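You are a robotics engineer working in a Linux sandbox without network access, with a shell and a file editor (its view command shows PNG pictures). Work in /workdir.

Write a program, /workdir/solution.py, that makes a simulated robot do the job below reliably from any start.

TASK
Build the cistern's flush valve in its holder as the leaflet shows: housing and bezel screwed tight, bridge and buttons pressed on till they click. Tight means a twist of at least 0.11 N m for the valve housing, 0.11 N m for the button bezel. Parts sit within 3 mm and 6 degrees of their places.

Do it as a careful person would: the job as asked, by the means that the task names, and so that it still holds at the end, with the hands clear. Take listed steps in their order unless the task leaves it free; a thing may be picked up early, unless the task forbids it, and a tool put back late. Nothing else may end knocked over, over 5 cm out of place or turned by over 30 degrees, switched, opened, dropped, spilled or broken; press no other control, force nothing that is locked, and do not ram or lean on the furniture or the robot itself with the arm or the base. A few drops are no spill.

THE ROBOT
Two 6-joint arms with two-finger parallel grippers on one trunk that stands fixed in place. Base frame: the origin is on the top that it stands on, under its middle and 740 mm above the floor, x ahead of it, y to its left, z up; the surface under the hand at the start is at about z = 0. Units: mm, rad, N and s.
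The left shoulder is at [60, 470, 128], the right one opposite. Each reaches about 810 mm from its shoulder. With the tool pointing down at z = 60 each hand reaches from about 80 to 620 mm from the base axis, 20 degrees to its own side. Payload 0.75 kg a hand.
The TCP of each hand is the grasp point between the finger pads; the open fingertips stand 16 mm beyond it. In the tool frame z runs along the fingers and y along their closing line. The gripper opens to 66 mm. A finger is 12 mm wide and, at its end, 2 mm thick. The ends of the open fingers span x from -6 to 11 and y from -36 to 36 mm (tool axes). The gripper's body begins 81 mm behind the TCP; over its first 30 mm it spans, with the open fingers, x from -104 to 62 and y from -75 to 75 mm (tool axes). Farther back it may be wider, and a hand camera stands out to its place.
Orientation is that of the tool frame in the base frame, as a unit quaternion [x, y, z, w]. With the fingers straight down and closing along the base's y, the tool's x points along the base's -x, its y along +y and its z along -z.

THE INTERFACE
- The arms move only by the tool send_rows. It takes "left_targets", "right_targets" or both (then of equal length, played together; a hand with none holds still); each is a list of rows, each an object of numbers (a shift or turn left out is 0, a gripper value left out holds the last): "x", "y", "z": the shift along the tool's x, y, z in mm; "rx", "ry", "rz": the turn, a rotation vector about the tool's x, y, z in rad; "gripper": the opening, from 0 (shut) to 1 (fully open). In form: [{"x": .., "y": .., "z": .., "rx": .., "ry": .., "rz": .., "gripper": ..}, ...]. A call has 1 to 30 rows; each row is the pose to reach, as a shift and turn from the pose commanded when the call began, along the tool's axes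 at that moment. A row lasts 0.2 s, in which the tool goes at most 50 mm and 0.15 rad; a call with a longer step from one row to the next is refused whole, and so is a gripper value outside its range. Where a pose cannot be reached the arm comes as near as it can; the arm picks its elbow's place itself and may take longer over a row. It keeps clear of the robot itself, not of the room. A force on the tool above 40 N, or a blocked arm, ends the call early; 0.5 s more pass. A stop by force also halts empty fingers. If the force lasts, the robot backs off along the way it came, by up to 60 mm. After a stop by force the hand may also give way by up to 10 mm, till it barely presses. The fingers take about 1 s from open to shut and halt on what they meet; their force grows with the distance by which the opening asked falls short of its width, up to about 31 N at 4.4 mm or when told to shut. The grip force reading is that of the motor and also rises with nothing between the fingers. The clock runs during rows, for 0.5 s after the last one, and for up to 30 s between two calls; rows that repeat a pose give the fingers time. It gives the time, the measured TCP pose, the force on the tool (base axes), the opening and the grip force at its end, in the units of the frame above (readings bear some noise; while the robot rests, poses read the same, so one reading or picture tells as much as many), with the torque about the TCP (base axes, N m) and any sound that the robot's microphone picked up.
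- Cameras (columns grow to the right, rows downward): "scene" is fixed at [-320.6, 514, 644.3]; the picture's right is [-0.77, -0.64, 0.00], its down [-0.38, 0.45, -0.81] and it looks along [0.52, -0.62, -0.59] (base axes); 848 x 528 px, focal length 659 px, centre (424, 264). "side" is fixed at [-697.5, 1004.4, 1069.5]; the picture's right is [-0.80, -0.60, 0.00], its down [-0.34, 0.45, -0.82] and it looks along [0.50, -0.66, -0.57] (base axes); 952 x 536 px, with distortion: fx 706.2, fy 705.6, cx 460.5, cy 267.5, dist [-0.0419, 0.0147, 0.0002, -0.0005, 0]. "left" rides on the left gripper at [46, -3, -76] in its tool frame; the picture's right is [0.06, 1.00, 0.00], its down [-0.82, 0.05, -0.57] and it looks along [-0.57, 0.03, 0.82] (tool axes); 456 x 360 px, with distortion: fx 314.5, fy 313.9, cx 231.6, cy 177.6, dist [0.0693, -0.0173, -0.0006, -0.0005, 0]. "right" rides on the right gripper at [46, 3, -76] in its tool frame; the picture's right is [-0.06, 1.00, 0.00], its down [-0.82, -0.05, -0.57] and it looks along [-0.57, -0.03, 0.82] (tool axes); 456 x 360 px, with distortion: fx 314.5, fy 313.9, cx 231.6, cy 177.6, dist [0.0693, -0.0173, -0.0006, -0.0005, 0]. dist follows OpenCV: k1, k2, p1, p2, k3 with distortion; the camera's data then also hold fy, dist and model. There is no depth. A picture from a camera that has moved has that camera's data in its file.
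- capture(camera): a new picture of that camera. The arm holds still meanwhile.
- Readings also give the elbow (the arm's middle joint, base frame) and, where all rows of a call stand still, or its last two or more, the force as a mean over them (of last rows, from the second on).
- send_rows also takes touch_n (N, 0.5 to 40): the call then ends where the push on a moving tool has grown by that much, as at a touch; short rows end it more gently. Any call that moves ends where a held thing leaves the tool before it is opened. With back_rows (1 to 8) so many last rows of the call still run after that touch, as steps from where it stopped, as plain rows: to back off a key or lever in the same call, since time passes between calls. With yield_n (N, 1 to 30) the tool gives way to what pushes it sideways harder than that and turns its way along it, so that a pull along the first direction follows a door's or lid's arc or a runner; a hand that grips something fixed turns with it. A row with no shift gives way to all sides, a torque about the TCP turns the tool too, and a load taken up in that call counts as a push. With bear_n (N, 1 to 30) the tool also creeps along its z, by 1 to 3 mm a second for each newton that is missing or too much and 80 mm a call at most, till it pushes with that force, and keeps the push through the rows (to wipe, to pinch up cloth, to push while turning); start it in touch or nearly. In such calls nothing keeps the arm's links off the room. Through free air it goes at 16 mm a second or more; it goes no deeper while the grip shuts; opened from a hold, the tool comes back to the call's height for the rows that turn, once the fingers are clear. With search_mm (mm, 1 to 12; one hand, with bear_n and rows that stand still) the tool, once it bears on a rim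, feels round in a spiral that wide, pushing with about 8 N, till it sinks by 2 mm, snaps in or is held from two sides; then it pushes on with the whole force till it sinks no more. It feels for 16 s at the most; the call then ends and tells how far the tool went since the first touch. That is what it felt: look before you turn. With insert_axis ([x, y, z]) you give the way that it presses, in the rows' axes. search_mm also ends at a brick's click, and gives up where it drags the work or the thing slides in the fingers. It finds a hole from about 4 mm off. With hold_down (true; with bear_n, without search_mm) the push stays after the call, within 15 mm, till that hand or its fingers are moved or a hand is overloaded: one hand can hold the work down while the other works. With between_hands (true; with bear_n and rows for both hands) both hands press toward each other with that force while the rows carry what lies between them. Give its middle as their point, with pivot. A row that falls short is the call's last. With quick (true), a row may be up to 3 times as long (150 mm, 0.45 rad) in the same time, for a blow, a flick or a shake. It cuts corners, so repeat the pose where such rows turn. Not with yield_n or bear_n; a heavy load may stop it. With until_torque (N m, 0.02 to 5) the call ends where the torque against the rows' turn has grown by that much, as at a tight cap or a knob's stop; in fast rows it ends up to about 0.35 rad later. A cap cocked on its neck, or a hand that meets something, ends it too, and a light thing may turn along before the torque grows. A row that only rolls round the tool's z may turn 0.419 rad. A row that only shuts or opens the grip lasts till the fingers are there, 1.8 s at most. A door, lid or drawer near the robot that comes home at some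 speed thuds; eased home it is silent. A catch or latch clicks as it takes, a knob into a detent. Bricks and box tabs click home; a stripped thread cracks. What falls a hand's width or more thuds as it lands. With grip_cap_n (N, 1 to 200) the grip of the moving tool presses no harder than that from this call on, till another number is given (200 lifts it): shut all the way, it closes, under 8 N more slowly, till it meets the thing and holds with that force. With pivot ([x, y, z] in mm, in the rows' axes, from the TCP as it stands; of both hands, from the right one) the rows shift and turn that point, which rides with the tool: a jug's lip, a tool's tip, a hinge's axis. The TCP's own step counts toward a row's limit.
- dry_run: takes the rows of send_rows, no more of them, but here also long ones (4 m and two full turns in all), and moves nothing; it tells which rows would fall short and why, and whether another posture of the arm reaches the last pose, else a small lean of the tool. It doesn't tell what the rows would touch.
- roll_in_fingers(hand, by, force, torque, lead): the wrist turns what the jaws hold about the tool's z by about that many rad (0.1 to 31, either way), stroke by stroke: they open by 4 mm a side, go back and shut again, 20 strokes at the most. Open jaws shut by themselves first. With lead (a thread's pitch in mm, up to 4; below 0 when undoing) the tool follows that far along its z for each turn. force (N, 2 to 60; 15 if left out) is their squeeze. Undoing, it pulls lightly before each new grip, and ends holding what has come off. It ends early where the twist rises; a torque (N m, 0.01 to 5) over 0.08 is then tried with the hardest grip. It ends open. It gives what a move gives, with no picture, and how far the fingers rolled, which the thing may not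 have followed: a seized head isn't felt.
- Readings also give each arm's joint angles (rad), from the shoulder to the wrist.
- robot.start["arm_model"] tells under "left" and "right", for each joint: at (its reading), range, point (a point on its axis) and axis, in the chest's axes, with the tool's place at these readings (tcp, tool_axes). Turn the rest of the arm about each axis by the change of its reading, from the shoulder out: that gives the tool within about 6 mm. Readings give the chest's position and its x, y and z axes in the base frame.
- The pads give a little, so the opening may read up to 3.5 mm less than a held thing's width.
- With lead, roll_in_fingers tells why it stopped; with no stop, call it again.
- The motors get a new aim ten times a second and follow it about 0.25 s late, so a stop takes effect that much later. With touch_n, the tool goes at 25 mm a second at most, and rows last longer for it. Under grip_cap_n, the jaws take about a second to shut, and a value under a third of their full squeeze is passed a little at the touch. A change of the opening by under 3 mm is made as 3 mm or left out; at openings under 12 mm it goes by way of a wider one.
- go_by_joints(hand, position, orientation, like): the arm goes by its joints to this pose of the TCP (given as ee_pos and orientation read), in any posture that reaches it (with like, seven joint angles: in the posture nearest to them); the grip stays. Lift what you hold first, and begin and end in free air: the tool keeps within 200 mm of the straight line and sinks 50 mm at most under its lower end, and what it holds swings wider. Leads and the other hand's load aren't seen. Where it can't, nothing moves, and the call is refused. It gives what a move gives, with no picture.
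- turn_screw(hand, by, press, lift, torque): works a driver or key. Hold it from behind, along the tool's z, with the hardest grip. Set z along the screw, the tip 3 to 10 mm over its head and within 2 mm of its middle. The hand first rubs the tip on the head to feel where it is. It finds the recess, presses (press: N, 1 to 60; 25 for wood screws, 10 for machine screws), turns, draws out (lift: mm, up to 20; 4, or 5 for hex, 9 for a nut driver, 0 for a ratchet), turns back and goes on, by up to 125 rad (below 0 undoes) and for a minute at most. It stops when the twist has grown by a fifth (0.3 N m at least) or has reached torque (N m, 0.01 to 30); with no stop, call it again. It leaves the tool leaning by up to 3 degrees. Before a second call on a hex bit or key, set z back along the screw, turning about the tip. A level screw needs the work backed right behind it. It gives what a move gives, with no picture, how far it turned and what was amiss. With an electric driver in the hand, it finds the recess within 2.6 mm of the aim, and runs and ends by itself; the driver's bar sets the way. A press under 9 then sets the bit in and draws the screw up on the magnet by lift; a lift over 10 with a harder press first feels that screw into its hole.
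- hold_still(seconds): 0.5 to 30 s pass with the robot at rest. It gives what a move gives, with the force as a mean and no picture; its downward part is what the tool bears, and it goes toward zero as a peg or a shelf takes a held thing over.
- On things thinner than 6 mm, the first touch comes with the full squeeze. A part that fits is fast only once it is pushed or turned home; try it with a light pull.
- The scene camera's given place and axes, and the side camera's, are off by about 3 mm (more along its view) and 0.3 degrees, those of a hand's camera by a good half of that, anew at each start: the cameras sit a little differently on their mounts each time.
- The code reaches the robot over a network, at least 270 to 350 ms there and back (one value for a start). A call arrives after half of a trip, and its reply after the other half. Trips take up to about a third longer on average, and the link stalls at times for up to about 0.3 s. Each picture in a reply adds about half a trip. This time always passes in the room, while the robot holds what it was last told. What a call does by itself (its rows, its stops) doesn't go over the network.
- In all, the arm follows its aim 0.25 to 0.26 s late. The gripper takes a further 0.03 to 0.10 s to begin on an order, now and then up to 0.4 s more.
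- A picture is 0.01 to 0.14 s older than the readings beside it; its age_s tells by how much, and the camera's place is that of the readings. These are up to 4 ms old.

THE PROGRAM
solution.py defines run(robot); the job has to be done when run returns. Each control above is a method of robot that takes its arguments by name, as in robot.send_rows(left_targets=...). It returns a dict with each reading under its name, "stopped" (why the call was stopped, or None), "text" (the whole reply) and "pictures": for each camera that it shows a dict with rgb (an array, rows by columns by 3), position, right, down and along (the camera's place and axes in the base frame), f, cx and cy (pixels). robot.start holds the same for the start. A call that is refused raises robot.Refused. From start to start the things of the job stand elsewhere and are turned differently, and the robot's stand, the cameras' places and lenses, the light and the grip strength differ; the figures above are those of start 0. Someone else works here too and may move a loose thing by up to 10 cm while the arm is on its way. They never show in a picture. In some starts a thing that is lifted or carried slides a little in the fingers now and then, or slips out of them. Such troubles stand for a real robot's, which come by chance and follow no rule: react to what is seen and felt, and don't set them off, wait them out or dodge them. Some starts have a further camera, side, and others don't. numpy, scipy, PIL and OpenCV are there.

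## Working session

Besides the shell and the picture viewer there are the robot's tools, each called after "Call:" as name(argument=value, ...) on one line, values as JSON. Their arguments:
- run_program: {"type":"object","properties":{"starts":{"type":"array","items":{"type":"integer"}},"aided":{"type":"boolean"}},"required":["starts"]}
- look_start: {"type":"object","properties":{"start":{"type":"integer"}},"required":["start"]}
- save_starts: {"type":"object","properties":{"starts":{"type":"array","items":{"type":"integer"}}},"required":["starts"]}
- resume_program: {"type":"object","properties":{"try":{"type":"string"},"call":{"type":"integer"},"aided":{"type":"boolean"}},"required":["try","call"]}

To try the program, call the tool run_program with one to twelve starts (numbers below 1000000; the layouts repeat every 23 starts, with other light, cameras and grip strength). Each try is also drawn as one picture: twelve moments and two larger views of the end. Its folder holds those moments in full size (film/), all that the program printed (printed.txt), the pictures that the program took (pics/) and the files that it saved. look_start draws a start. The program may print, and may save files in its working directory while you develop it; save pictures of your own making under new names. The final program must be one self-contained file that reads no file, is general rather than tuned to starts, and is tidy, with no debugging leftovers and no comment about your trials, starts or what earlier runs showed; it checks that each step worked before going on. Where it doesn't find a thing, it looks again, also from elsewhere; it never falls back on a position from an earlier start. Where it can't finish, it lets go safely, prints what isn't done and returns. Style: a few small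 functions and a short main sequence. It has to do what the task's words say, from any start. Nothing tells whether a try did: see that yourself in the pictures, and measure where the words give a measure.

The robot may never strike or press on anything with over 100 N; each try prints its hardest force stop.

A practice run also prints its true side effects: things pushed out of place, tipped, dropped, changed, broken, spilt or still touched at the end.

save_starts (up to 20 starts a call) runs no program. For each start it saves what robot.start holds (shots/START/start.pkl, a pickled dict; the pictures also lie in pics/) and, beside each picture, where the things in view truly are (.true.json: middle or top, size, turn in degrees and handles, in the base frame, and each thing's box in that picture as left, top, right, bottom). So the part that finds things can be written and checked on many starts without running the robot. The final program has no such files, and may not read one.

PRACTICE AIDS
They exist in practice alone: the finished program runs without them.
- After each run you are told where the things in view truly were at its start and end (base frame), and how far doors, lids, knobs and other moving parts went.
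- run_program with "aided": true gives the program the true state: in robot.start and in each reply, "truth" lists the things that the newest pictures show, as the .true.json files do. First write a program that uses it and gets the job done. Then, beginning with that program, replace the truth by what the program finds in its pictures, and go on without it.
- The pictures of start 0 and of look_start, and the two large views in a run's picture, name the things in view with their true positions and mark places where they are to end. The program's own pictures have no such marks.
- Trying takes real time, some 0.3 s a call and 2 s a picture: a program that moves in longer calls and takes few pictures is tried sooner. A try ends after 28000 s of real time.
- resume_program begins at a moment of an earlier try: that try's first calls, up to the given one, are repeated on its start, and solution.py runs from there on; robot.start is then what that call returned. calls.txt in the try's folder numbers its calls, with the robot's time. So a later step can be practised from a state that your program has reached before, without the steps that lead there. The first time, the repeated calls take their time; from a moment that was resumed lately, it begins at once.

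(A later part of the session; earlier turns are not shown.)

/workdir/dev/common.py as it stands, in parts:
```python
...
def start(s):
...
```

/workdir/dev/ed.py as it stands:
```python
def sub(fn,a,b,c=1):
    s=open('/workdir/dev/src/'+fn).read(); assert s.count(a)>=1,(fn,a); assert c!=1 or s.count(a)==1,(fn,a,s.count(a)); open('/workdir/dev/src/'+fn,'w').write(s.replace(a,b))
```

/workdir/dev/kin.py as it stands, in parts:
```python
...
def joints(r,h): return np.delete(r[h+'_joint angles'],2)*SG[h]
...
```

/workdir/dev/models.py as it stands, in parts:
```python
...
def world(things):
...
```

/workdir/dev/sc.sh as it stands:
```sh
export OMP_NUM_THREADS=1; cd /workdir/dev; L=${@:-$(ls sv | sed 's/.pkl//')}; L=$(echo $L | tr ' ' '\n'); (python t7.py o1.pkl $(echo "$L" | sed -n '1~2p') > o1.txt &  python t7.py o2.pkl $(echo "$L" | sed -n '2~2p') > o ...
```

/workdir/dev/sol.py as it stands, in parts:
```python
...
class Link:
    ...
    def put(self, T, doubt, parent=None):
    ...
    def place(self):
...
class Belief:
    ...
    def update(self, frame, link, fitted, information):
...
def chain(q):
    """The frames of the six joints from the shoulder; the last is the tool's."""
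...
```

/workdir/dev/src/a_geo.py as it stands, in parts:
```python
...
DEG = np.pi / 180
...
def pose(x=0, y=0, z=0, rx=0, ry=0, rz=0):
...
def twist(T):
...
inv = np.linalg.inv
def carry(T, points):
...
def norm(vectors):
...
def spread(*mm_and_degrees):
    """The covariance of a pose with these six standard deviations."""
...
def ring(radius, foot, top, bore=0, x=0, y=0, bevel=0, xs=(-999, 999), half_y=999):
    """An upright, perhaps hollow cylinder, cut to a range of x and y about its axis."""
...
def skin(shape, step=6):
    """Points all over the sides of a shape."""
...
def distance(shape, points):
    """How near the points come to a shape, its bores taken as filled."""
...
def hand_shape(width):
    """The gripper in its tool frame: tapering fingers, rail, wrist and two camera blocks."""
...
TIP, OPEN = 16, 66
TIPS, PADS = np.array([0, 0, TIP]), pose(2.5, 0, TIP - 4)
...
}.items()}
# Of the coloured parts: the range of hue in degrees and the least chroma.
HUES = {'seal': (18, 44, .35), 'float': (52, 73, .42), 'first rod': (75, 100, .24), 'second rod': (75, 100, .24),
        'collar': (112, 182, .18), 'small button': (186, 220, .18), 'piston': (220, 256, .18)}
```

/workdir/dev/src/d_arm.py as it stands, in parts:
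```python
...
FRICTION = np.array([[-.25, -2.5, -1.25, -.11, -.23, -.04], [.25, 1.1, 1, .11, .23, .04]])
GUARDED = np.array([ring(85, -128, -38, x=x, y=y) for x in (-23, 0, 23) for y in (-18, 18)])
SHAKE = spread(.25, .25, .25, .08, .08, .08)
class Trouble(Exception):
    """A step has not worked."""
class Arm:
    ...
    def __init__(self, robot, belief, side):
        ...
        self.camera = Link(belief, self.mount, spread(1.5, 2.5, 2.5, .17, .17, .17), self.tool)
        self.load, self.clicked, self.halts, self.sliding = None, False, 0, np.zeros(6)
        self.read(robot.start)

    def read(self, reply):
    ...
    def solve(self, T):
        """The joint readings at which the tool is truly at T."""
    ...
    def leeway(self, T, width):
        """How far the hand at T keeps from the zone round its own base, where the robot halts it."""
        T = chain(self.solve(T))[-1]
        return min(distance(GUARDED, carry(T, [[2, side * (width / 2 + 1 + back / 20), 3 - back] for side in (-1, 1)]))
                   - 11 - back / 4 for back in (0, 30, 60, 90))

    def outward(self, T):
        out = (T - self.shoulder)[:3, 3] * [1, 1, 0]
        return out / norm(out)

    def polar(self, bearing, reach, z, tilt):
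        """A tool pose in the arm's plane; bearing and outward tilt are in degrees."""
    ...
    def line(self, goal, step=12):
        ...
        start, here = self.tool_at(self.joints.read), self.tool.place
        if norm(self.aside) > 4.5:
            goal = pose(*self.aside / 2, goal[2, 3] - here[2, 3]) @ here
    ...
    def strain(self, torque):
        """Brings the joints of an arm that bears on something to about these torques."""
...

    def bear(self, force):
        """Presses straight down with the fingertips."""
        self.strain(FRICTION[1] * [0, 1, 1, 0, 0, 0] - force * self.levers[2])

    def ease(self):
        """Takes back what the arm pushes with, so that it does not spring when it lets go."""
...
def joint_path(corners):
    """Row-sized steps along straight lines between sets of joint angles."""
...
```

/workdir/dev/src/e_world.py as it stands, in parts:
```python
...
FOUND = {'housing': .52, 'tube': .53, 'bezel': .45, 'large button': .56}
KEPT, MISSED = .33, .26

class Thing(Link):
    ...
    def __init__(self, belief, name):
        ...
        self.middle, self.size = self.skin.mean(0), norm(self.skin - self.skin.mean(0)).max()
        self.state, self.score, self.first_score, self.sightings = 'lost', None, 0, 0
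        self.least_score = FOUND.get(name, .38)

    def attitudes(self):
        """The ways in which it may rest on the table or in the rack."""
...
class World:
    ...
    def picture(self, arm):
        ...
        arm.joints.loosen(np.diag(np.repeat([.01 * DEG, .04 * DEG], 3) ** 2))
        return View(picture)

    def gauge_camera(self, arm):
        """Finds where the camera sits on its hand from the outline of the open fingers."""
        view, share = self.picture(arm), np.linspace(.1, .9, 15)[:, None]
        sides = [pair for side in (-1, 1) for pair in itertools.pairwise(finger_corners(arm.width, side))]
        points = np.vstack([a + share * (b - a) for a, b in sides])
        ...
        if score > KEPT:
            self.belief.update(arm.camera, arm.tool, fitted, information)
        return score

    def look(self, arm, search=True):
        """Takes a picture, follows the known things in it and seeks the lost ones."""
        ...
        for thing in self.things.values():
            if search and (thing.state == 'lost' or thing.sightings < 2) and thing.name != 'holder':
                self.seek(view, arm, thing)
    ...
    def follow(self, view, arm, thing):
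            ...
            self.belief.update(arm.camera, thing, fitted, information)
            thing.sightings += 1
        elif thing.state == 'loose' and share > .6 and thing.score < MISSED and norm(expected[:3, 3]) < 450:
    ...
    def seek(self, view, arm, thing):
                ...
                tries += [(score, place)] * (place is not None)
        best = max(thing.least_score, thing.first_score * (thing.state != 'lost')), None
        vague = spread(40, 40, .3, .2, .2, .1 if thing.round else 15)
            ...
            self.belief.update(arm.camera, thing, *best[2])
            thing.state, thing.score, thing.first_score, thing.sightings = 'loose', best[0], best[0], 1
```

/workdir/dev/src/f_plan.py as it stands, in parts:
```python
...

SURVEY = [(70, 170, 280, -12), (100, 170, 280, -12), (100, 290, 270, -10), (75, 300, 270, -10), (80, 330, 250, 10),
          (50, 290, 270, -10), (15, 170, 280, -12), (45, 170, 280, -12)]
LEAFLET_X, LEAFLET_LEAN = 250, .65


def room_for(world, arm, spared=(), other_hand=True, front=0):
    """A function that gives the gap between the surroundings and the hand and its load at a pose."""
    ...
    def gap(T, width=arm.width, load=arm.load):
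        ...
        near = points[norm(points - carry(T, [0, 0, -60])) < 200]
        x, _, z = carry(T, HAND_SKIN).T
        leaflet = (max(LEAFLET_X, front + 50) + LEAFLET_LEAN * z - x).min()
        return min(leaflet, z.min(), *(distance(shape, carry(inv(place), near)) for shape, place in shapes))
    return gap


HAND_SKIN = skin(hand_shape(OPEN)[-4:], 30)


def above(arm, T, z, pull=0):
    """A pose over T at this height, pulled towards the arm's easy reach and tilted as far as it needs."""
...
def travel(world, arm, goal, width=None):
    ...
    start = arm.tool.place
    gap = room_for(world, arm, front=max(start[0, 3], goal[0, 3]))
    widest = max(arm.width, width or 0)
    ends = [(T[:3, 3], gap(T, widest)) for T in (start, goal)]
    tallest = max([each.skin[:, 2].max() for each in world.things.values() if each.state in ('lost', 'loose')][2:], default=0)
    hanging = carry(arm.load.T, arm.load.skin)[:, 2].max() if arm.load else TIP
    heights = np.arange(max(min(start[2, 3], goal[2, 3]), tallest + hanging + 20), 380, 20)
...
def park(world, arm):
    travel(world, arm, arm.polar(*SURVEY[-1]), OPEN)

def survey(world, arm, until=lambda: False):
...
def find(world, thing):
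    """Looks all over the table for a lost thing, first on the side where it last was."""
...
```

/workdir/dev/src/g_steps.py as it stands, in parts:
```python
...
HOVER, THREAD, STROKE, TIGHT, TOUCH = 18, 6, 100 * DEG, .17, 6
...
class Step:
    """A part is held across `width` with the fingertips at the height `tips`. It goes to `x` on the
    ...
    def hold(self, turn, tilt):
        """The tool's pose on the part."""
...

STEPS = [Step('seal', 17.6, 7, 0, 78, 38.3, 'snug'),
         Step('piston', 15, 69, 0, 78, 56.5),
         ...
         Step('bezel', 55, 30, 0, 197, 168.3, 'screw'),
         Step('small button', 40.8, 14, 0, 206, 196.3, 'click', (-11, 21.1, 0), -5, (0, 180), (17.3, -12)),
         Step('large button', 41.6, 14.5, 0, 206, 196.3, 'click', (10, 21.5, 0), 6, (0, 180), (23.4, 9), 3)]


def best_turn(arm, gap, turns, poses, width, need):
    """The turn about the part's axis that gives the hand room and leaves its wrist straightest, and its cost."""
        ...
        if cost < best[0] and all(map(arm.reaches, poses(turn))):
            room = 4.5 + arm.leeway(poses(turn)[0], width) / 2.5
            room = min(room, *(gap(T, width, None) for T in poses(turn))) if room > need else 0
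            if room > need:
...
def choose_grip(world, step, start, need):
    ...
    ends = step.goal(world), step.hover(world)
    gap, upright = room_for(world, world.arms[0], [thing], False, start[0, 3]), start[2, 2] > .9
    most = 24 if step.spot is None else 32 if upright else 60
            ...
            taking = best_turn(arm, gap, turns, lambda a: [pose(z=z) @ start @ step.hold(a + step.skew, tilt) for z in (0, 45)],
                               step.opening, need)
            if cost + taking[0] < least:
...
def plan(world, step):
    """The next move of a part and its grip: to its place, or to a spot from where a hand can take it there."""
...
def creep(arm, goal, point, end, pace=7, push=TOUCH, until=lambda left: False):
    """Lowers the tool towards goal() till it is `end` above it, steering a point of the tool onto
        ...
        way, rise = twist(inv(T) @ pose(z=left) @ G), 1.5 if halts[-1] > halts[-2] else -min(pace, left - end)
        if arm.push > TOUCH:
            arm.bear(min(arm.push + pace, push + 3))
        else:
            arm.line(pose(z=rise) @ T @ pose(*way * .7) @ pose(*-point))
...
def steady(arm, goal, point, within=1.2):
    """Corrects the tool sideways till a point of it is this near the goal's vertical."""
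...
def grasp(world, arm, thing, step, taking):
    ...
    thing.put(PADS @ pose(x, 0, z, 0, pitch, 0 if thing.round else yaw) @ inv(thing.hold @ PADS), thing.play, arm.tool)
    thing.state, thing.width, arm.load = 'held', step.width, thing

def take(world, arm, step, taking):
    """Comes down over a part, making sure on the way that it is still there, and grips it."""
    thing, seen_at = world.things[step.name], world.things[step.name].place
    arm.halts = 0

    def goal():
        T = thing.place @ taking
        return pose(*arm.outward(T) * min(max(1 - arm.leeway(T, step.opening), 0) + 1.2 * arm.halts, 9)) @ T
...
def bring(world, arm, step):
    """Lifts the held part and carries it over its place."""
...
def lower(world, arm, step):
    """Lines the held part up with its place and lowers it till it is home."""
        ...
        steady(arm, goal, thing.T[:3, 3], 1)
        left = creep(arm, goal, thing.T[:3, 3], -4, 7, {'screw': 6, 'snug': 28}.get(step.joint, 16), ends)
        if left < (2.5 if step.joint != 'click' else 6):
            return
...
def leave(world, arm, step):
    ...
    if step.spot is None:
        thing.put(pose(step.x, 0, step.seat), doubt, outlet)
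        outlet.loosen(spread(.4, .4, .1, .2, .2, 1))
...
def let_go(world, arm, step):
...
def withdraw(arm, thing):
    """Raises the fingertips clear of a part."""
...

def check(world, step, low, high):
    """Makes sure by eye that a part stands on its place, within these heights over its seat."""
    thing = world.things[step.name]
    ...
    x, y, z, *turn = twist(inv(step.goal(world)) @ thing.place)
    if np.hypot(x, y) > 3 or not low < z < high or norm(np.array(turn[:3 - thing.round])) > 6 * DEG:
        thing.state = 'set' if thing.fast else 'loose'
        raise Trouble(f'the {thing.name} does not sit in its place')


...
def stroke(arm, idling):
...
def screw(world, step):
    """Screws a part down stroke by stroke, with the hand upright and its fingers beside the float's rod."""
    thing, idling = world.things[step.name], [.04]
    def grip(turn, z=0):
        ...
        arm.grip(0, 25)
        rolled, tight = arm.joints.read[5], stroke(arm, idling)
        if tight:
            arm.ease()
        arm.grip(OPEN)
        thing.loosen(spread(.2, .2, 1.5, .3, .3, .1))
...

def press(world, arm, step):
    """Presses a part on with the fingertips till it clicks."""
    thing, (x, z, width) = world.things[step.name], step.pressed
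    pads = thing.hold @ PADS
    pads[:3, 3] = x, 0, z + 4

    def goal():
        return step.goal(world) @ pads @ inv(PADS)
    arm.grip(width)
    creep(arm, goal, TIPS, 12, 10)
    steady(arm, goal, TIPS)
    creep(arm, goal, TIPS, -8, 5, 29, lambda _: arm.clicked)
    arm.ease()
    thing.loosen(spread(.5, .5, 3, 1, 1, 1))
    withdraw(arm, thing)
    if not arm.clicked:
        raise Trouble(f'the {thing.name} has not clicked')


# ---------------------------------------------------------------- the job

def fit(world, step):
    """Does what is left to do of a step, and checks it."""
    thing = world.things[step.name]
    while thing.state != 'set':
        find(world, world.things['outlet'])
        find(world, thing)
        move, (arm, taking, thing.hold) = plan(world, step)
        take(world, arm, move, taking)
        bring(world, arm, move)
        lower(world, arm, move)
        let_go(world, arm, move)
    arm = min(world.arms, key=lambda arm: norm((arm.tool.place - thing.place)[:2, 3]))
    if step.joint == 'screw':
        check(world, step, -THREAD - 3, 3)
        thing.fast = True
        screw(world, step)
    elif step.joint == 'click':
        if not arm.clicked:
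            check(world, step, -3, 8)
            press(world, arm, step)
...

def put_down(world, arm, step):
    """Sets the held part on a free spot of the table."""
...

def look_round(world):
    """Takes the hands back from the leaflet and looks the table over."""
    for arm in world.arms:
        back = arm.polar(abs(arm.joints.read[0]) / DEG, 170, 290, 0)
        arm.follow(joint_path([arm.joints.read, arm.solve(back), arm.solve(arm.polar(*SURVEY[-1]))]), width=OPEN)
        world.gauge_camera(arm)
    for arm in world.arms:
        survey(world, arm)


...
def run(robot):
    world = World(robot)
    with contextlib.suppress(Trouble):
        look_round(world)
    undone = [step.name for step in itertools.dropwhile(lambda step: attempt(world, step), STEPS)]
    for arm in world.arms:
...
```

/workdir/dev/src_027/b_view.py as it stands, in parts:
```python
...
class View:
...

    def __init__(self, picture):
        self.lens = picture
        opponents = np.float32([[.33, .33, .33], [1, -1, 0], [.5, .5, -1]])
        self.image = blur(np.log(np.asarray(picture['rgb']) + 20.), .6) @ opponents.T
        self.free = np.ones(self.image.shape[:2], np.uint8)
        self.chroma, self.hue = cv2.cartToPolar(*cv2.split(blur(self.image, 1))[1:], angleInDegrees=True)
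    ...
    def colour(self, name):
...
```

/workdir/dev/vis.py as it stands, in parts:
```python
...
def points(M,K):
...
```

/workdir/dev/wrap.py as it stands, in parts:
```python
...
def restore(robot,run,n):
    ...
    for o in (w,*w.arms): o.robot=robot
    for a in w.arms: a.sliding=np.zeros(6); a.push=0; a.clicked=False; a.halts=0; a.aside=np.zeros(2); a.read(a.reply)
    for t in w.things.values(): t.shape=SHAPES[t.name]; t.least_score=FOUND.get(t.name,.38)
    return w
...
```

```bash
cd /workdir/dev; python - <<'E'
from ed import sub
# arm
sub('d_arm.py','''    def bear(self, force):
        """Presses straight down with the fingertips."""
        self.strain(FRICTION[1] * [0, 1, 1, 0, 0, 0] - force * self.levers[2])
''','''    def bear(self, down, sideways=(0, 0)):
        """Presses with these forces at the fingertips."""
        self.strain(FRICTION[1] * [0, 1, 1, 0, 0, 0] + [*sideways, -down] @ self.levers)
''')
sub('d_arm.py','if norm(self.aside) > 4.5:','if norm(self.aside) > 4.5 + max(self.push, 0) / 8:')
sub('d_arm.py','for x in (-23, 0, 23) for y in (-18, 18)])','for x in range(-115, 24, 23) for y in (-18, 18)])\nHAND_SKIN = skin(hand_shape(OPEN)[-4:], 20)')
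sub('f_plan.py','''HAND_SKIN = skin(hand_shape(OPEN)[-4:], 30)


''','')
sub('d_arm.py','''        T = chain(self.solve(T))[-1]
        return min(distance(GUARDED, carry(T, [[2, side * (width / 2 + 1 + back / 20), 3 - back] for side in (-1, 1)]))
                   - 11 - back / 4 for back in (0, 30, 60, 90))
''','''        T = chain(self.solve(T))[-1]
        gaps = [distance(np.array([ring(70, -128, 30)]), carry(T, HAND_SKIN))]
        for back in (0, 30, 60, 90):
            fingers = [[2, side * (width / 2 + 1 + back / 20), 3 - back] for side in (-1, 1)]
            gaps.append(distance(GUARDED, carry(T, fingers)) - 11 - back / 4)
        return min(gaps)
''')
sub('d_arm.py','''        self.load, self.clicked, self.halts, self.sliding = None, False, 0, np.zeros(6)
''','''        self.load, self.clicked, self.halts, self.sliding, self.cast = None, False, 0, np.zeros(6), np.zeros(2)
''')
# colours
sub('b_view.py','''    def __init__(self, picture):''','''    def __init__(self, picture, cast=(0, 0)):''')
sub('b_view.py',''', .6) @ opponents.T
''',''', .6) @ opponents.T - np.float32([0, *cast])
''')
sub('a_geo.py','''# Of the coloured parts: the range of hue in degrees and the least chroma.
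HUES = {'seal': (18, 44, .35), 'float': (52, 73, .42), 'first rod': (75, 100, .24), 'second rod': (75, 100, .24),''','''# Pictures are balanced on the table's colour. Of the coloured parts: the range of hue and the least chroma.
TABLE_COLOUR = .17, .27
HUES = {'seal': (18, 44, .42), 'float': (52, 73, .47), 'first rod': (75, 100, .3), 'second rod': (75, 100, .3),''')
sub('e_world.py','return View(picture)','return View(picture, arm.cast)')
sub('e_world.py','''        """Finds where the camera sits on its hand from the outline of the open fingers."""
        view, share = self.picture(arm), np.linspace(.1, .9, 15)[:, None]
''','''        """Finds the camera's colour cast from the table, and its place on the hand from the open fingers."""
        view, share = self.picture(arm), np.linspace(.1, .9, 15)[:, None]
        arm.cast += np.median(view.image[:90, :, 1:], axis=(0, 1)) - TABLE_COLOUR
''')
sub('e_world.py','''            self.belief.update(arm.camera, arm.tool, fitted, information)
        return score
''','''            self.belief.update(arm.camera, arm.tool, fitted, information)
''')
# doubtful things are sought on
sub('e_world.py','KEPT, MISSED = .33, .26','SURE, KEPT, MISSED = .5, .33, .26')
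sub('e_world.py',"self.state, self.score, self.first_score, self.sightings","self.state, self.score, self.best_score, self.sightings")
sub('e_world.py','''    def attitudes(self):''','''    def doubtful(self):
        return self.state == 'loose' and (self.sightings < 2 or self.best_score < SURE and not self.round)

    def attitudes(self):''')
sub('e_world.py',"if search and (thing.state == 'lost' or thing.sightings < 2) and thing.name != 'holder':","if (thing.state == 'lost' or thing.doubtful()) and thing.name != 'holder':")
sub('e_world.py',"def look(self, arm, search=True):","def look(self, arm):")
sub('e_world.py',"thing.sightings += 1","thing.sightings, thing.best_score = thing.sightings + 1, max(thing.best_score, thing.score)")
sub('e_world.py',"thing.first_score * (thing.state != 'lost'))","(thing.best_score + .02) * (thing.state != 'lost'))")
sub('e_world.py',"thing.state, thing.score, thing.first_score, thing.sightings = 'loose'","thing.state, thing.score, thing.best_score, thing.sightings = 'loose'")
sub('e_world.py',"self.least_score = FOUND.get(name, .38)","self.least_score, self.shunned = FOUND.get(name, .38), []")
# leaflet
sub('f_plan.py','LEAFLET_X, LEAFLET_LEAN = 250, .65','LEAFLET_X, LEAFLET_LEAN = 240, .7')
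sub('f_plan.py','''def room_for(world, arm, spared=(), other_hand=True, front=0):''','''def leaflet_gap(world, points, spot):
    """The leaflet leans back on the holder's far side, though not over a spot where a part lies."""
    (x, y, z), ahead = points.T, world.things['outlet'].place[0, 1] > -.5
    depth, beside = LEAFLET_LEAN * z - x, abs(y) - abs(spot[1]) + 70 if abs(spot[1]) > 140 else np.inf
    return np.maximum(depth + LEAFLET_X, np.minimum(depth + spot[0] + 50, beside)).min() if ahead else np.inf


def room_for(world, arm, spared=(), other_hand=True, spot=(0, 0)):''')
sub('f_plan.py','''        x, _, z = carry(T, HAND_SKIN).T
        leaflet = (max(LEAFLET_X, front + 50) + LEAFLET_LEAN * z - x).min()
        return min(leaflet, z.min(), *(distance(shape, carry(inv(place), near)) for shape, place in shapes))
''','''        gaps, body = [distance(shape, carry(inv(place), near)) for shape, place in shapes], carry(T, HAND_SKIN)
        return min(leaflet_gap(world, body, spot), body[:, 2].min(), *gaps)
''')
sub('f_plan.py',"gap = room_for(world, arm, front=max(start[0, 3], goal[0, 3]))","gap = room_for(world, arm, spot=max(tuple(T[:2, 3]) for T in (start, goal)))")
sub('f_plan.py',"""    tallest = max([each.skin[:, 2].max() for each in world.things.values() if each.state in ('lost', 'loose')][2:], default=0)
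""","""    standing = [each for each in list(world.things.values())[2:] if each.state in ('lost', 'loose')]
    tallest = max((each.skin[:, 2].max() for each in standing), default=0)
""")
sub('g_steps.py',"room_for(world, world.arms[0], [thing], False, start[0, 3]), start[2, 2] > .9","room_for(world, world.arms[0], [thing], False, start[:2, 3]), start[2, 2] > .9")
# shunned grips
sub('g_steps.py',"def best_turn(arm, gap, turns, poses, width, need):","def best_turn(arm, gap, turns, poses, width, need, shunned=()):")
sub('g_steps.py',"""            room = 4.5 + arm.leeway(poses(turn)[0], width) / 2.5
""","""            failures = sum(norm(twist(inv(T) @ poses(turn)[0]) / np.repeat([30, .6], 3)) < 1 for T in shunned)
            room = min(4.5 + arm.leeway(poses(turn)[0], width) / 2.5, 99 if failures < 2 else 10 / failures)
""")
sub('g_steps.py',"step.opening, need)","step.opening, need, thing.shunned)")
sub('g_steps.py',"""    arm.halts = 0

""","""    arm.halts = 0
    thing.shunned.append(seen_at @ taking)

""")
sub('g_steps.py',"thing.state, thing.width, arm.load = 'held', step.width, thing","thing.state, thing.width, thing.shunned, arm.load = 'held', step.width, [], thing")
# pressing
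sub('g_steps.py',"""        if arm.push > TOUCH:
            arm.bear(min(arm.push + pace, push + 3))
""","""        if arm.push > TOUCH and left < 4:
            arm.bear(min(arm.push + pace, push + 3), np.clip((G - T)[:2, 3] * .7, -1.5, 1.5))
""")
sub('g_steps.py',"Step('seal', 17.6, 7, 0, 78, 38.3, 'snug')","Step('seal', 17.6, 7, 0, 78, 38.3, 'snug', (0, 3.1, 26))")
sub('g_steps.py',"(-11, 21.1, 0)","(-10, 21.1, 22)")
sub('g_steps.py',"(10, 21.5, 0)","(10, 21.5, 22)")
sub('g_steps.py',"""{'screw': 6, 'snug': 28}.get(step.joint, 16), ends)
        if left < (2.5 if step.joint != 'click' else 6):""","""{'screw': 6, 'snug': 25}.get(step.joint, 13), ends)
        if left < {'click': 6, 'snug': depth - 10}.get(step.joint, 2.5):""")
sub('g_steps.py',"thing.put(pose(step.x, 0, step.seat), doubt, outlet)","thing.put(pose(step.x, 0, max(step.seat, thing.place[2, 3] * (step.joint == 'snug'))), doubt, outlet)")
sub('g_steps.py','''def check(world, step, low, high):
    """Makes sure by eye that a part stands on its place, within these heights over its seat."""''','''def check(world, step, low, high, degrees=6):
    """Makes sure by eye that a part stands on its place, within these heights over its seat; gives its height."""''')
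sub('g_steps.py',"""> 6 * DEG:
        thing.state = 'set' if thing.fast else 'loose'
        raise Trouble(f'the {thing.name} does not sit in its place')
""","""> degrees * DEG:
        thing.state = 'set' if thing.fast else 'loose'
        raise Trouble(f'the {thing.name} does not sit in its place')
    return z
""")
s=open('src/g_steps.py').read(); i=s.index('def press(world'); j=s.index('def put_down(')
s=s[:i]+'''def press(world, arm, step):
    """Presses a part home with the lower edges of the spread fingertips."""
    thing, (x, z, width) = world.things[step.name], step.pressed
    edge = carry(PADS, [-np.clip(100 * thing.hold[2, 0], -5, 5), 0, 4])

    def goal():
        return step.goal(world) @ pose(*[x, 0, z] - carry(thing.hold, edge)) @ thing.hold
    arm.grip(width)
    creep(arm, goal, edge, thing.T[2, 3] - step.seat + 10, 10)
    steady(arm, goal, edge)
    creep(arm, goal, edge, -8, 6, 29, lambda _: arm.clicked)
    arm.ease()
    thing.put(thing.T @ pose(z=step.seat - thing.T[2, 3]), spread(1, 1, 3, 1, 1, .1 if thing.round else 3), thing.parent)
    withdraw(arm, thing)
    if step.joint == 'click' and not arm.clicked:
        raise Trouble(f'the {thing.name} has not clicked')


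# ---------------------------------------------------------------- the job

def fit(world, step):
    """Does what is left to do of a step, and checks it."""
    thing, outlet = world.things[step.name], world.things['outlet']
    find(world, outlet)
    outlet.state = 'set'
    while thing.state != 'set':
        find(world, thing)
        move, (arm, taking, thing.hold) = plan(world, step)
        take(world, arm, move, taking)
        bring(world, arm, move)
        lower(world, arm, move)
        let_go(world, arm, move)
    arm = min(world.arms, key=lambda arm: norm((arm.tool.place - thing.place)[:2, 3]))
    if step.joint == 'screw':
        check(world, step, -THREAD - 3, 3)
        thing.fast = True
        screw(world, step)
    elif step.joint == 'click' and not arm.clicked:
        check(world, step, -3, 8, 3.5)
        press(world, arm, step)
    elif step.joint == 'snug' and check(world, step, -3, step.entry - step.seat) > 1.2:
        press(world, arm, step)
    thing.fast, sunk = step.joint != 'loose', THREAD * (step.joint == 'screw')
    check(world, step, -sunk - 3, -sunk + 2.5)


'''+s[j:]
open('src/g_steps.py','w').write(s)
sub('g_steps.py',"""        rolled, tight = arm.joints.read[5], stroke(arm, idling)
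        if tight:
            arm.ease()
""","""        arm.bear(5)
        rolled, tight = arm.joints.read[5], stroke(arm, idling)
        arm.ease()
""")
sub('g_steps.py','''with the hand upright and its fingers beside the float's rod."""''','''the fingers beside the float's rod. The hand bears
    down a little, which keeps the outlet between the holder's pegs."""''')
sub('g_steps.py',"""        back = arm.polar(abs(arm.joints.read[0]) / DEG, 170, 290, 0)
        arm.follow(joint_path([arm.joints.read, arm.solve(back), arm.solve(arm.polar(*SURVEY[-1]))]), width=OPEN)
        world.gauge_camera(arm)
    for arm in world.arms:
        survey(world, arm)
""","""        back = [arm.solve(arm.polar(bearing, *PARKED[1:])) for bearing in (abs(arm.joints.read[0]) / DEG, PARKED[0])]
        with contextlib.suppress(Trouble):
            arm.follow(joint_path([arm.joints.read, *back]), width=OPEN)
        world.gauge_camera(arm)
    for arm in world.arms:
        with contextlib.suppress(Trouble):
            survey(world, arm)
""")
sub('g_steps.py',"""    with contextlib.suppress(Trouble):
        look_round(world)
""","""    look_round(world)
""")
sub('f_plan.py',"""SURVEY = [""","""PARKED = 45, 170, 280, -12
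SURVEY = [""")
sub('f_plan.py',"(15, 170, 280, -12), (45, 170, 280, -12)]","(15, 170, 280, -12), PARKED]")
sub('f_plan.py',"arm.polar(*SURVEY[-1])","arm.polar(*PARKED)")
s=open('wrap.py').read()
s=s.replace("t.least_score=FOUND.get(t.name,.38)","t.least_score=FOUND.get(t.name,.38); t.shunned=[]; t.best_score=getattr(t,'best_score',.6)")
s=s.replace("a.read(a.reply)","a.read(a.reply); a.cast=getattr(a,'cast',np.zeros(2))")
open('wrap.py','w').write(s)
E
sh mk.sh; sh sc.sh
```

```text
008_start1 
008_start14 
008_start20 holde:0[2,-1,170] outle:10[2,-2,170]
008_start3 
008_start6 
027_start1 
027_start3 
028_start46 
028_start52 
028_start54 
028_start58 housi:1[2,-3,0]
028_start60 bridg:5[-6,0,-173]
028_start66 secon:1[2,-1,0]
008_start10 
008_start2 small:1[-1,-1,0]
008_start21 small:1[0,1,0]
008_start4 small:1[-3,0,0]
008_start8 
027_start2 small:1[0,1,0]
027_start8 
028_start51 
028_start53 housi:1[3,0,0]
028_start56 housi:1[-4,-2,0] colla:1[-5,-3,0]
028_start59 
028_start65 small:1[-1,-2,0]
028_start67 small:1[2,1,0]
bezel true [0.55 0.6  0.6  0.61 0.61] false [0.25 0.26 0.31 0.33 0.63]
bridge true [0.46 0.46 0.46 0.48 0.48] false [0.26 0.26 0.27 0.29 0.29]
collar true [0.53 0.59 0.59 0.6  0.62] false [0.19 0.19 0.21 0.22 0.22]
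first rod true [0.48 0.51 0.52 0.52 0.52] false [0.16]
float true [0.67 0.69 0.71 0.72 0.73] false [0.3  0.31 0.31 0.34 0.34]
housing true [0.54 0.59 0.61 0.62 0.62] false [0.27 0.28 0.33 0.34 0.37]
large button true [0.58 0.62 0.63 0.64 0.66] false [0.49 0.49 0.49 0.49 0.53]
outlet true [0.35 0.39 0.42 0.43 0.44] false [0.47 0.47 0.47 0.48 0.55]
piston true [0.54 0.54 0.56 0.56 0.6 ] false [0.05 0.11 0.12 0.15]
seal true [0.57 0.63 0.64 0.66 0.66] false [0.11 0.65 0.65 0.65 0.65]
second rod true [0.4  0.43 0.46 0.47 0.47] false [0.16]
small button true [0.6  0.63 0.63 0.64 0.65] false [0.35 0.35 0.35 0.36 0.36]
tube true [0.59 0.6  0.6  0.61 0.61] false [0.39 0.4  0.43 0.43 0.46]
```

```bash
cd /workdir/dev && wc -l src/*.py && cat src/a_geo.py src/b_view.py
```

```text
  178 src/a_geo.py
  128 src/b_view.py
   99 src/c_filter.py
  145 src/d_arm.py
  180 src/e_world.py
   93 src/f_plan.py
  439 src/g_steps.py
 1262 total
"""Builds the cistern's flush valve in its holder, in the leaflet's order.

Every part is a small model of rings and boxes. The hand cameras fit these models to the edges
that they see, and one Kalman filter turns the fits into the places of the parts and the errors
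of both arms. One hand sets a part while the other watches it. Units: mm, rad, N, N m.
"""
import contextlib
import dataclasses
import itertools

import cv2
import numpy as np
from scipy.spatial.transform import Rotation

DEG = np.pi / 180


# ---------------------------------------------------------------- poses

def pose(x=0, y=0, z=0, rx=0, ry=0, rz=0):
    T = np.eye(4)
    T[:3, :3] = cv2.Rodrigues(np.array([rx, ry, rz], float))[0]
    T[:3, 3] = x, y, z
    return T


def twist(T):
    return np.r_[T[:3, 3], Rotation.from_matrix(T[:3, :3]).as_rotvec()]


inv = np.linalg.inv


def carry(T, points):
    return np.asarray(points) @ T[:3, :3].T + T[:3, 3]


def adjoint(T):
    R = T[:3, :3]
    return np.block([[R, np.cross(T[:3, 3], R.T).T], [0 * R, R]])


def norm(vectors):
    return np.sqrt(np.einsum('...i,...i', vectors, vectors))


def spread(*mm_and_degrees):
    """The covariance of a pose with these six standard deviations."""
    return np.diag(np.square(np.multiply(mm_and_degrees, [1, 1, 1, DEG, DEG, DEG])))


# ---------------------------------------------------------------- shapes

X, Y, RADIUS, BORE, FOOT, TOP, BEVEL, X0, X1, HALF_Y = range(10)


def ring(radius, foot, top, bore=0, x=0, y=0, bevel=0, xs=(-999, 999), half_y=999):
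    """An upright, perhaps hollow cylinder, cut to a range of x and y about its axis."""
    return [x, y, radius, bore, foot, top, bevel, *xs, half_y]


def box(x0, x1, y0, y1, foot, top):
    dx, dy = abs(x1 - x0) / 2, abs(y1 - y0) / 2
    return ring(1.02 * np.hypot(dx, dy), foot, top, 0, (x0 + x1) / 2, (y0 + y1) / 2, 0, (-dx, dx), dy)


def rim(solid, angles, radius, z):
    x = solid[X] + np.clip(radius * np.cos(angles), solid[X0], solid[X1])
    y = solid[Y] + np.clip(radius * np.sin(angles), -solid[HALF_Y], solid[HALF_Y])
    return np.stack(np.broadcast_arrays(x, y, z), -1).reshape(-1, 3)


def around(radius, step):
    count = max(12, int(2 * np.pi * radius / step))
    return (np.arange(count) + .5) * 2 * np.pi / count


def skin(shape, step=6):
    """Points all over the sides of a shape."""
    return np.vstack([rim(s, around(s[RADIUS], step), s[RADIUS],
                          np.linspace(s[FOOT], s[TOP], 2 + int((s[TOP] - s[FOOT]) / step))[:, None]) for s in shape])


def distance(shape, points):
    """How near the points come to a shape, its bores taken as filled."""
    x, y, z = points[:, :1] - shape[:, X], points[:, 1:2] - shape[:, Y], points[:, 2:]
    dx = np.maximum(np.maximum(shape[:, X0] - x, x - shape[:, X1]), 0)
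    side = np.maximum(np.hypot(x, y) - shape[:, RADIUS], np.hypot(dx, np.maximum(abs(y) - shape[:, HALF_Y], 0)))
    return np.hypot(side, np.maximum(np.maximum(shape[:, FOOT] - z, z - shape[:, TOP]), 0)).min(initial=999)


def edges(shape, eye, step):
    """Points and tangents along the rims and the outline of a shape as seen from the eye."""
    points, tangents = [], []
    for s in shape:
        for radius, bevel in [(s[RADIUS], s[BEVEL]), (s[BORE], 0)][:1 + (s[BORE] > 0)]:
            a = around(radius, step)
            along = rim(s, a + .01, radius, 0) - rim(s, a - .01, radius, 0)
            real = norm(along) > 1e-6
            sight = eye - rim(s, a, radius, s[TOP] - bevel)
            outward = np.cross(sight, along)[:, 2] / (norm(along) + 1e-9)
            outline, cut = real & ((bevel == 0) | (outward < 0)), bevel * (outward + sight[:, 2] < 0)
            points.append(rim(s, a, radius - cut, s[TOP] - bevel + cut)[outline])
            tangents.append(along[outline])
            if s[TOP] - s[FOOT] > 1:
                points.append(rim(s, a, radius, s[FOOT])[real])
                tangents.append(along[real])
        a = around(1, .025)
        flat = rim(s, a, s[RADIUS], eye[2]) - eye
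        bearing = np.arctan2(np.cross(flat.mean(0), flat)[:, 2], flat @ flat.mean(0))
        heights = np.arange(s[FOOT] + step / 2, s[TOP] - s[BEVEL] - step / 3, step)
        points.append(rim(s, a[[bearing.argmin(), bearing.argmax()]], s[RADIUS], heights[:, None]))
        tangents.append(np.tile([0, 0, 1.], (2 * len(heights), 1)))
    tangents = np.vstack(tangents)
    return np.vstack(points), tangents / norm(tangents)[:, None]


def hidden(shape, points, eye, grow):
    """Which of the points a shape, grown by some millimetres, hides from the eye."""
    ray = (eye - points)[:, None] + 1e-9
    start = points[:, None] - shape[:, [X, Y, X]] * [1, 1, 0]
    low = np.c_[shape[:, X0], -shape[:, HALF_Y], shape[:, FOOT]] - grow
    high = np.c_[shape[:, X1], shape[:, HALF_Y], shape[:, TOP] - shape[:, BEVEL] * (grow < 0)] + grow
    ends = np.sort([(low - start) / ray, (high - start) / ray], axis=0)
    a, b, c = ((u[..., :2] * v[..., :2]).sum(2) for u, v in ((ray, ray), (ray, start), (start, start)))
    root = np.sqrt(np.maximum(b * b - a * (c - (shape[:, RADIUS] + grow) ** 2), 0))
    enter = np.maximum(ends[0].max(2).clip(0), (-b - root) / a)
    leave = np.minimum(ends[1].min(2).clip(None, 1), (root - b) / a)
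    widest = np.maximum((a * enter + 2 * b) * enter, (a * leave + 2 * b) * leave) + c
    bore = (shape[:, BORE] - grow) * (shape[:, BORE] > 0)
    return ((leave > enter) & (widest > bore ** 2) & (high[:, 2] > low[:, 2])).any(1)


def hand_shape(width):
    """The gripper in its tool frame: tapering fingers, rail, wrist and two camera blocks."""
    cuts = (0, 7, 15, 25, 37, 52, 70, 92)
    fingers = [box(max(-2 - .33 * b, -28), min(9 + .27 * b, 30), side * width / 2,
                   side * (width / 2 + min(1.5 + .44 * b, 27)), TIP - b, TIP - a)
               for a, b in zip(cuts, cuts[1:]) for side in (-1, 1)]
    return np.array(fingers + [box(-22, 22, -75, 75, -112, -75), box(-38, 32, -32, 32, -225, -80),
                               box(20, 62, -14, 14, -100, -74), box(-106, -35, -23, 23, -140, -81)])


def finger_corners(width, side):
    """The corners of a finger's outline as its own hand's camera sees it."""
    corners = np.array([[-25.1, 6.5, -50], [-1.5, 0, 15.9], [8.7, .2, 16.2], [17.4, 22.6, -30]])
    return (corners + [0, width / 2, 0]) * [1, side, 1]


TIP, OPEN = 16, 66
TIPS, PADS = np.array([0, 0, TIP]), pose(2.5, 0, TIP - 4)
ROD = [ring(3.95, 0, 32.9), ring(6.45, 32.9, 43.5)]
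SHAPES = {name: np.array(solids, float) for name, solids in {
    'holder': [box(-56, 56, -56, 56, 0, 27.5)] + [ring(3.3, 27.5, 28, x=x, y=y) for x in (-46, 46) for y in (-46, 46)],
    'outlet': [ring(39.5, 27.5, 31.9), ring(41, 31.9, 37.6), ring(32.9, 37.6, 48.9, 29.2),
               ring(3.85, 37.6, 78, bevel=2), ring(16.05, 32, 57.1, 12.6, x=54), ring(15, 34.5, 35, x=54),
               ring(7, 32, 78, x=-52, bevel=1), ring(3.5, 78, 158.7, x=-52, bevel=2)],
    'seal': [ring(24.5, 0, 3.1), ring(8.8, 3.1, 17.1, 4.05)],
    'piston': [ring(20, 0, 2.8), ring(9.35, 2.8, 25.2), ring(21.75, 25.2, 63.6, bevel=2.7), ring(7.5, 63.6, 87.2, bevel=1.2)],
    'housing': [ring(29.2, 0, 13.9, 26.3), ring(29.1, 39.4, 109, 26.3)],
    'tube': [ring(12.25, 0, 109.6, 9.8)],
    'float': [ring(15.7, 1.2, 34.6, 3.6)],
    'collar': [ring(9.7, .3, 13.4, 3.6)],
    'bridge': [ring(32.5, 0, 11.6), ring(24.85, 11.6, 21.8), ring(20.7, 21.8, 33.4, 17.8),
               ring(7.6, 19.8, 33.3, 4, x=10), ring(7.6, 19.8, 33.3, 4, x=-10),
               ring(16.4, .7, 11.6, 13.2, x=54), ring(9, .2, 11.7, 3.6, x=-52)],
    'first rod': ROD,
    'second rod': ROD,
    'bezel': [ring(24.8, 0, 42.6, 21.7), ring(27.8, 42.1, 43.1, 21.7)],
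    'large button': [ring(20.8, 0, 21.5, xs=(-2.6, 999)), ring(4.4, 21.5, 21.6, x=10)],
    'small button': [ring(20.7, 0, 21.1, xs=(-999, -3.4), half_y=20.4), ring(2.1, 21.1, 21.2, x=-10)],
}.items()}
# Pictures are balanced on the table's colour. Of the coloured parts: the range of hue and the least chroma.
TABLE_COLOUR = .17, .27
HUES = {'seal': (18, 44, .42), 'float': (52, 73, .47), 'first rod': (75, 100, .3), 'second rod': (75, 100, .3),
        'collar': (112, 182, .18), 'small button': (186, 220, .18), 'piston': (220, 256, .18)}


# ---------------------------------------------------------------- pictures

def camera_pose(picture):
    u, _, v = np.linalg.svd(np.c_[picture['right'], picture['down'], picture['along']])
    return pose(*picture['position'], *Rotation.from_matrix(u @ v).as_rotvec())


def blur(image, sigma):
    return cv2.GaussianBlur(image.astype(np.float32), (0, 0), sigma)


def sample(image, pixels):
    pixels = pixels.astype(np.float32)
    return cv2.remap(image, pixels[..., 0], pixels[..., 1], cv2.INTER_LINEAR, borderMode=cv2.BORDER_REPLICATE)


class View:
    """A hand camera's picture as brightness and two colour differences, on a log scale."""

    def __init__(self, picture, cast=(0, 0)):
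        self.lens = picture
        opponents = np.float32([[.33, .33, .33], [1, -1, 0], [.5, .5, -1]])
        self.image = blur(np.log(np.asarray(picture['rgb']) + 20.), .6) @ opponents.T - np.float32([0, *cast])
        self.free = np.ones(self.image.shape[:2], np.uint8)
        self.chroma, self.hue = cv2.cartToPolar(*cv2.split(blur(self.image, 1))[1:], angleInDegrees=True)
        dx, dy = cv2.Sobel(self.image, -1, 1, 0) / 8, cv2.Sobel(self.image, -1, 0, 1) / 8
        slopes = np.array([norm(dx * np.cos(a) + dy * np.sin(a)) for a in np.arange(8) * np.pi / 8])
        slopes = np.maximum(slopes - 1.5 * np.roll(slopes, 4, axis=0), 0)
        self.edge_maps = np.array([blur(s / (s + .03), 1.3) for s in slopes])

    def project(self, points):
        c = self.lens
        x, y = (points[:, :2] / np.maximum(points[:, 2:], 1)).T
        k1, k2, p1, p2, _ = c.get('dist', [0] * 5)
        r = np.minimum(x * x + y * y, 1.5)
        scale = 1 + k1 * r + k2 * r * r + 2 * p1 * y + 2 * p2 * x
        return np.c_[c['cx'] + c['f'] * (x * scale + p2 * r), c['cy'] + c.get('fy', c['f']) * (y * scale + p1 * r)] - .5

    def inside(self, pixels):
        """Which pixels lie in the picture and beside the fingers."""
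        within = (pixels > 2).all(1) & (pixels < np.array(self.free.shape[::-1]) - 3).all(1)
        u, v = (pixels * within[:, None]).astype(int).T
        return within & (self.free[v, u] > 0)

    def mask_fingers(self, tool, width):
        for side in (-1, 1):
            a, b, c, d = self.project(carry(tool, finger_corners(width, side)))
            far = c + 4 * (d - c)
            corners = np.int32([[a, b, c, far, [far[0], a[1]]]])
            cv2.fillPoly(self.free, corners, 0)
            cv2.polylines(self.free, corners, True, 0, 7)

    def colour(self, name):
        """Where the picture has a colour that this thing may have."""
        low, high, least = HUES.get(name, (49, 73, 0))
        fits = (low < self.hue) & (self.hue < high) & (self.chroma > least)
        if name == 'large button':
            fits = (self.chroma < .23) & (self.image[..., 0] > np.median(self.image[self.free > 0, 0]) - .4)
        elif name not in HUES:
            fits = (self.chroma < .2 + .2 * fits) | (name == 'holder')
        return np.uint8(fits) & self.free

    def likely(self, name):
        """Where an edge of this thing may lie."""
        near, far = (cv2.dilate(self.colour(name), np.ones((k, k))) for k in ((7, 31) if name in HUES else (3, 9)))
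        return blur(.65 * near + .35 * far, 1)

    def outline(self, shape, T, others=()):
        """The visible edge points of a shape at T, their tangents, and the share that is in view."""
        eye = inv(T)[:3, 3]
        points, tangents = edges(shape, eye, np.clip(3 * norm(eye) / self.lens['f'], 1.2, 3))
        facing = ~hidden(shape, points, eye, -.3)
        seen = carry(T, points)
        keep = facing & (seen[:, 2] > 20) & self.inside(self.project(seen))
        for other, place in others:
            keep[keep] = ~hidden(other, carry(inv(place), seen[keep]), inv(place)[:3, 3], 1)
        return points[keep], tangents[keep], keep.sum() / max(facing.sum(), 1)

    def normals(self, T, points, tangents):
        """The edge points' pixels, their normals, and how they move along these with the pose."""
        pixels = self.project(carry(T, points))
        slope = np.stack([self.project(carry(T, points + step)) - pixels for step in np.eye(3) / 100], 2) * 100
        normals = np.einsum('nij,nj->ni', slope, tangents)[:, ::-1] * [1, -1]
        normals /= norm(normals)[:, None] + 1e-9
        shift = np.einsum('ni,nij->nj', normals, slope)
        return pixels, normals, np.c_[shift, np.cross(points, shift)]

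    def slide(self, T, points, tangents, likely, reach):
        """Turns the line of sight to the best match within so many pixels; gives its score too."""
        pixels, normals, _ = self.normals(T, points, tangents)
        kinds = np.round(np.arctan2(normals[:, 1], normals[:, 0]) * 8 / np.pi).astype(int) % 8
        size = (2 * reach + 1,) * 2
        votes = sum(cv2.getRectSubPix(self.edge_maps[k], size, tuple(p)) * cv2.getRectSubPix(likely, size, tuple(p))
                    for k, p in zip(kinds, pixels))
        _, best, _, found = cv2.minMaxLoc(votes)
        here = np.r_[pixels.mean(0) - [self.lens['cx'], self.lens['cy']], self.lens['f']]
        there = here + [found[0] - reach, found[1] - reach, 0]
        return best / (len(points) + 10), pose(0, 0, 0, *np.cross(here / norm(here), there / norm(there))) @ T

    def nearest_edges(self, pixels, normals, likely, sigma):
        """How far along its normal each point's edge lies in the picture, and how clear it is."""
        steps = np.arange(-.5, 2 * np.ceil(2.5 * sigma + 1) + .6, .5) - np.ceil(2.5 * sigma + 1)
        lines = pixels[:, None] + steps[:, None] * normals[:, None]
        left, middle, right = (sample(self.image, lines + k * normals[:, None, ::-1] * [1, -1]) for k in (-1.2, 0, 1.2))
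        profile, askew = (left + middle + right) / 3, norm(left - right)[:, 2:-2]
        slope = norm(profile[:, 2:] - profile[:, :-2]) + 1e-6
        a, b, c = slope[:, :-2], slope[:, 1:-1], slope[:, 2:]
        peak = (b > a) & (b >= c)
        offsets = steps[2:-2] + peak * .25 * (a - c) / np.minimum(a - 2 * b + c, -1e-6)
        weights = peak * b * b / (b * b + askew ** 2 + .03 ** 2) * (b / b.max(1, keepdims=True)) ** .3
        weights = weights * np.exp(-.5 * (offsets / sigma) ** 2) * sample(likely, lines[:, 2:-2])
        return (weights * offsets).sum(1) / (weights.sum(1) + 1e-9), weights.max(1)

    def fit(self, outline, T, expected, doubt, likely, sigma):
        """Fits an outline from T on; gives a score, the pose and the information that it adds."""
        prior = inv(doubt)
        for turn, sigma in enumerate(np.r_[np.geomspace(sigma, .8, 8), .8]):
            if turn % 5 == 0:
                points, tangents, _ = outline(T)
            if len(points) < 8:
                return 0, T, 0 * prior
            pixels, normals, J = self.normals(T, points, tangents)
            offsets, clear = self.nearest_edges(pixels, normals, likely, sigma)
            weighted = J.T * clear / (clear + .25) / (2 * sigma) ** 2
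            T = T @ pose(*np.linalg.solve(weighted @ J + prior, weighted @ offsets - prior @ twist(inv(expected) @ T)))
        return clear.mean(), T, weighted @ J
```

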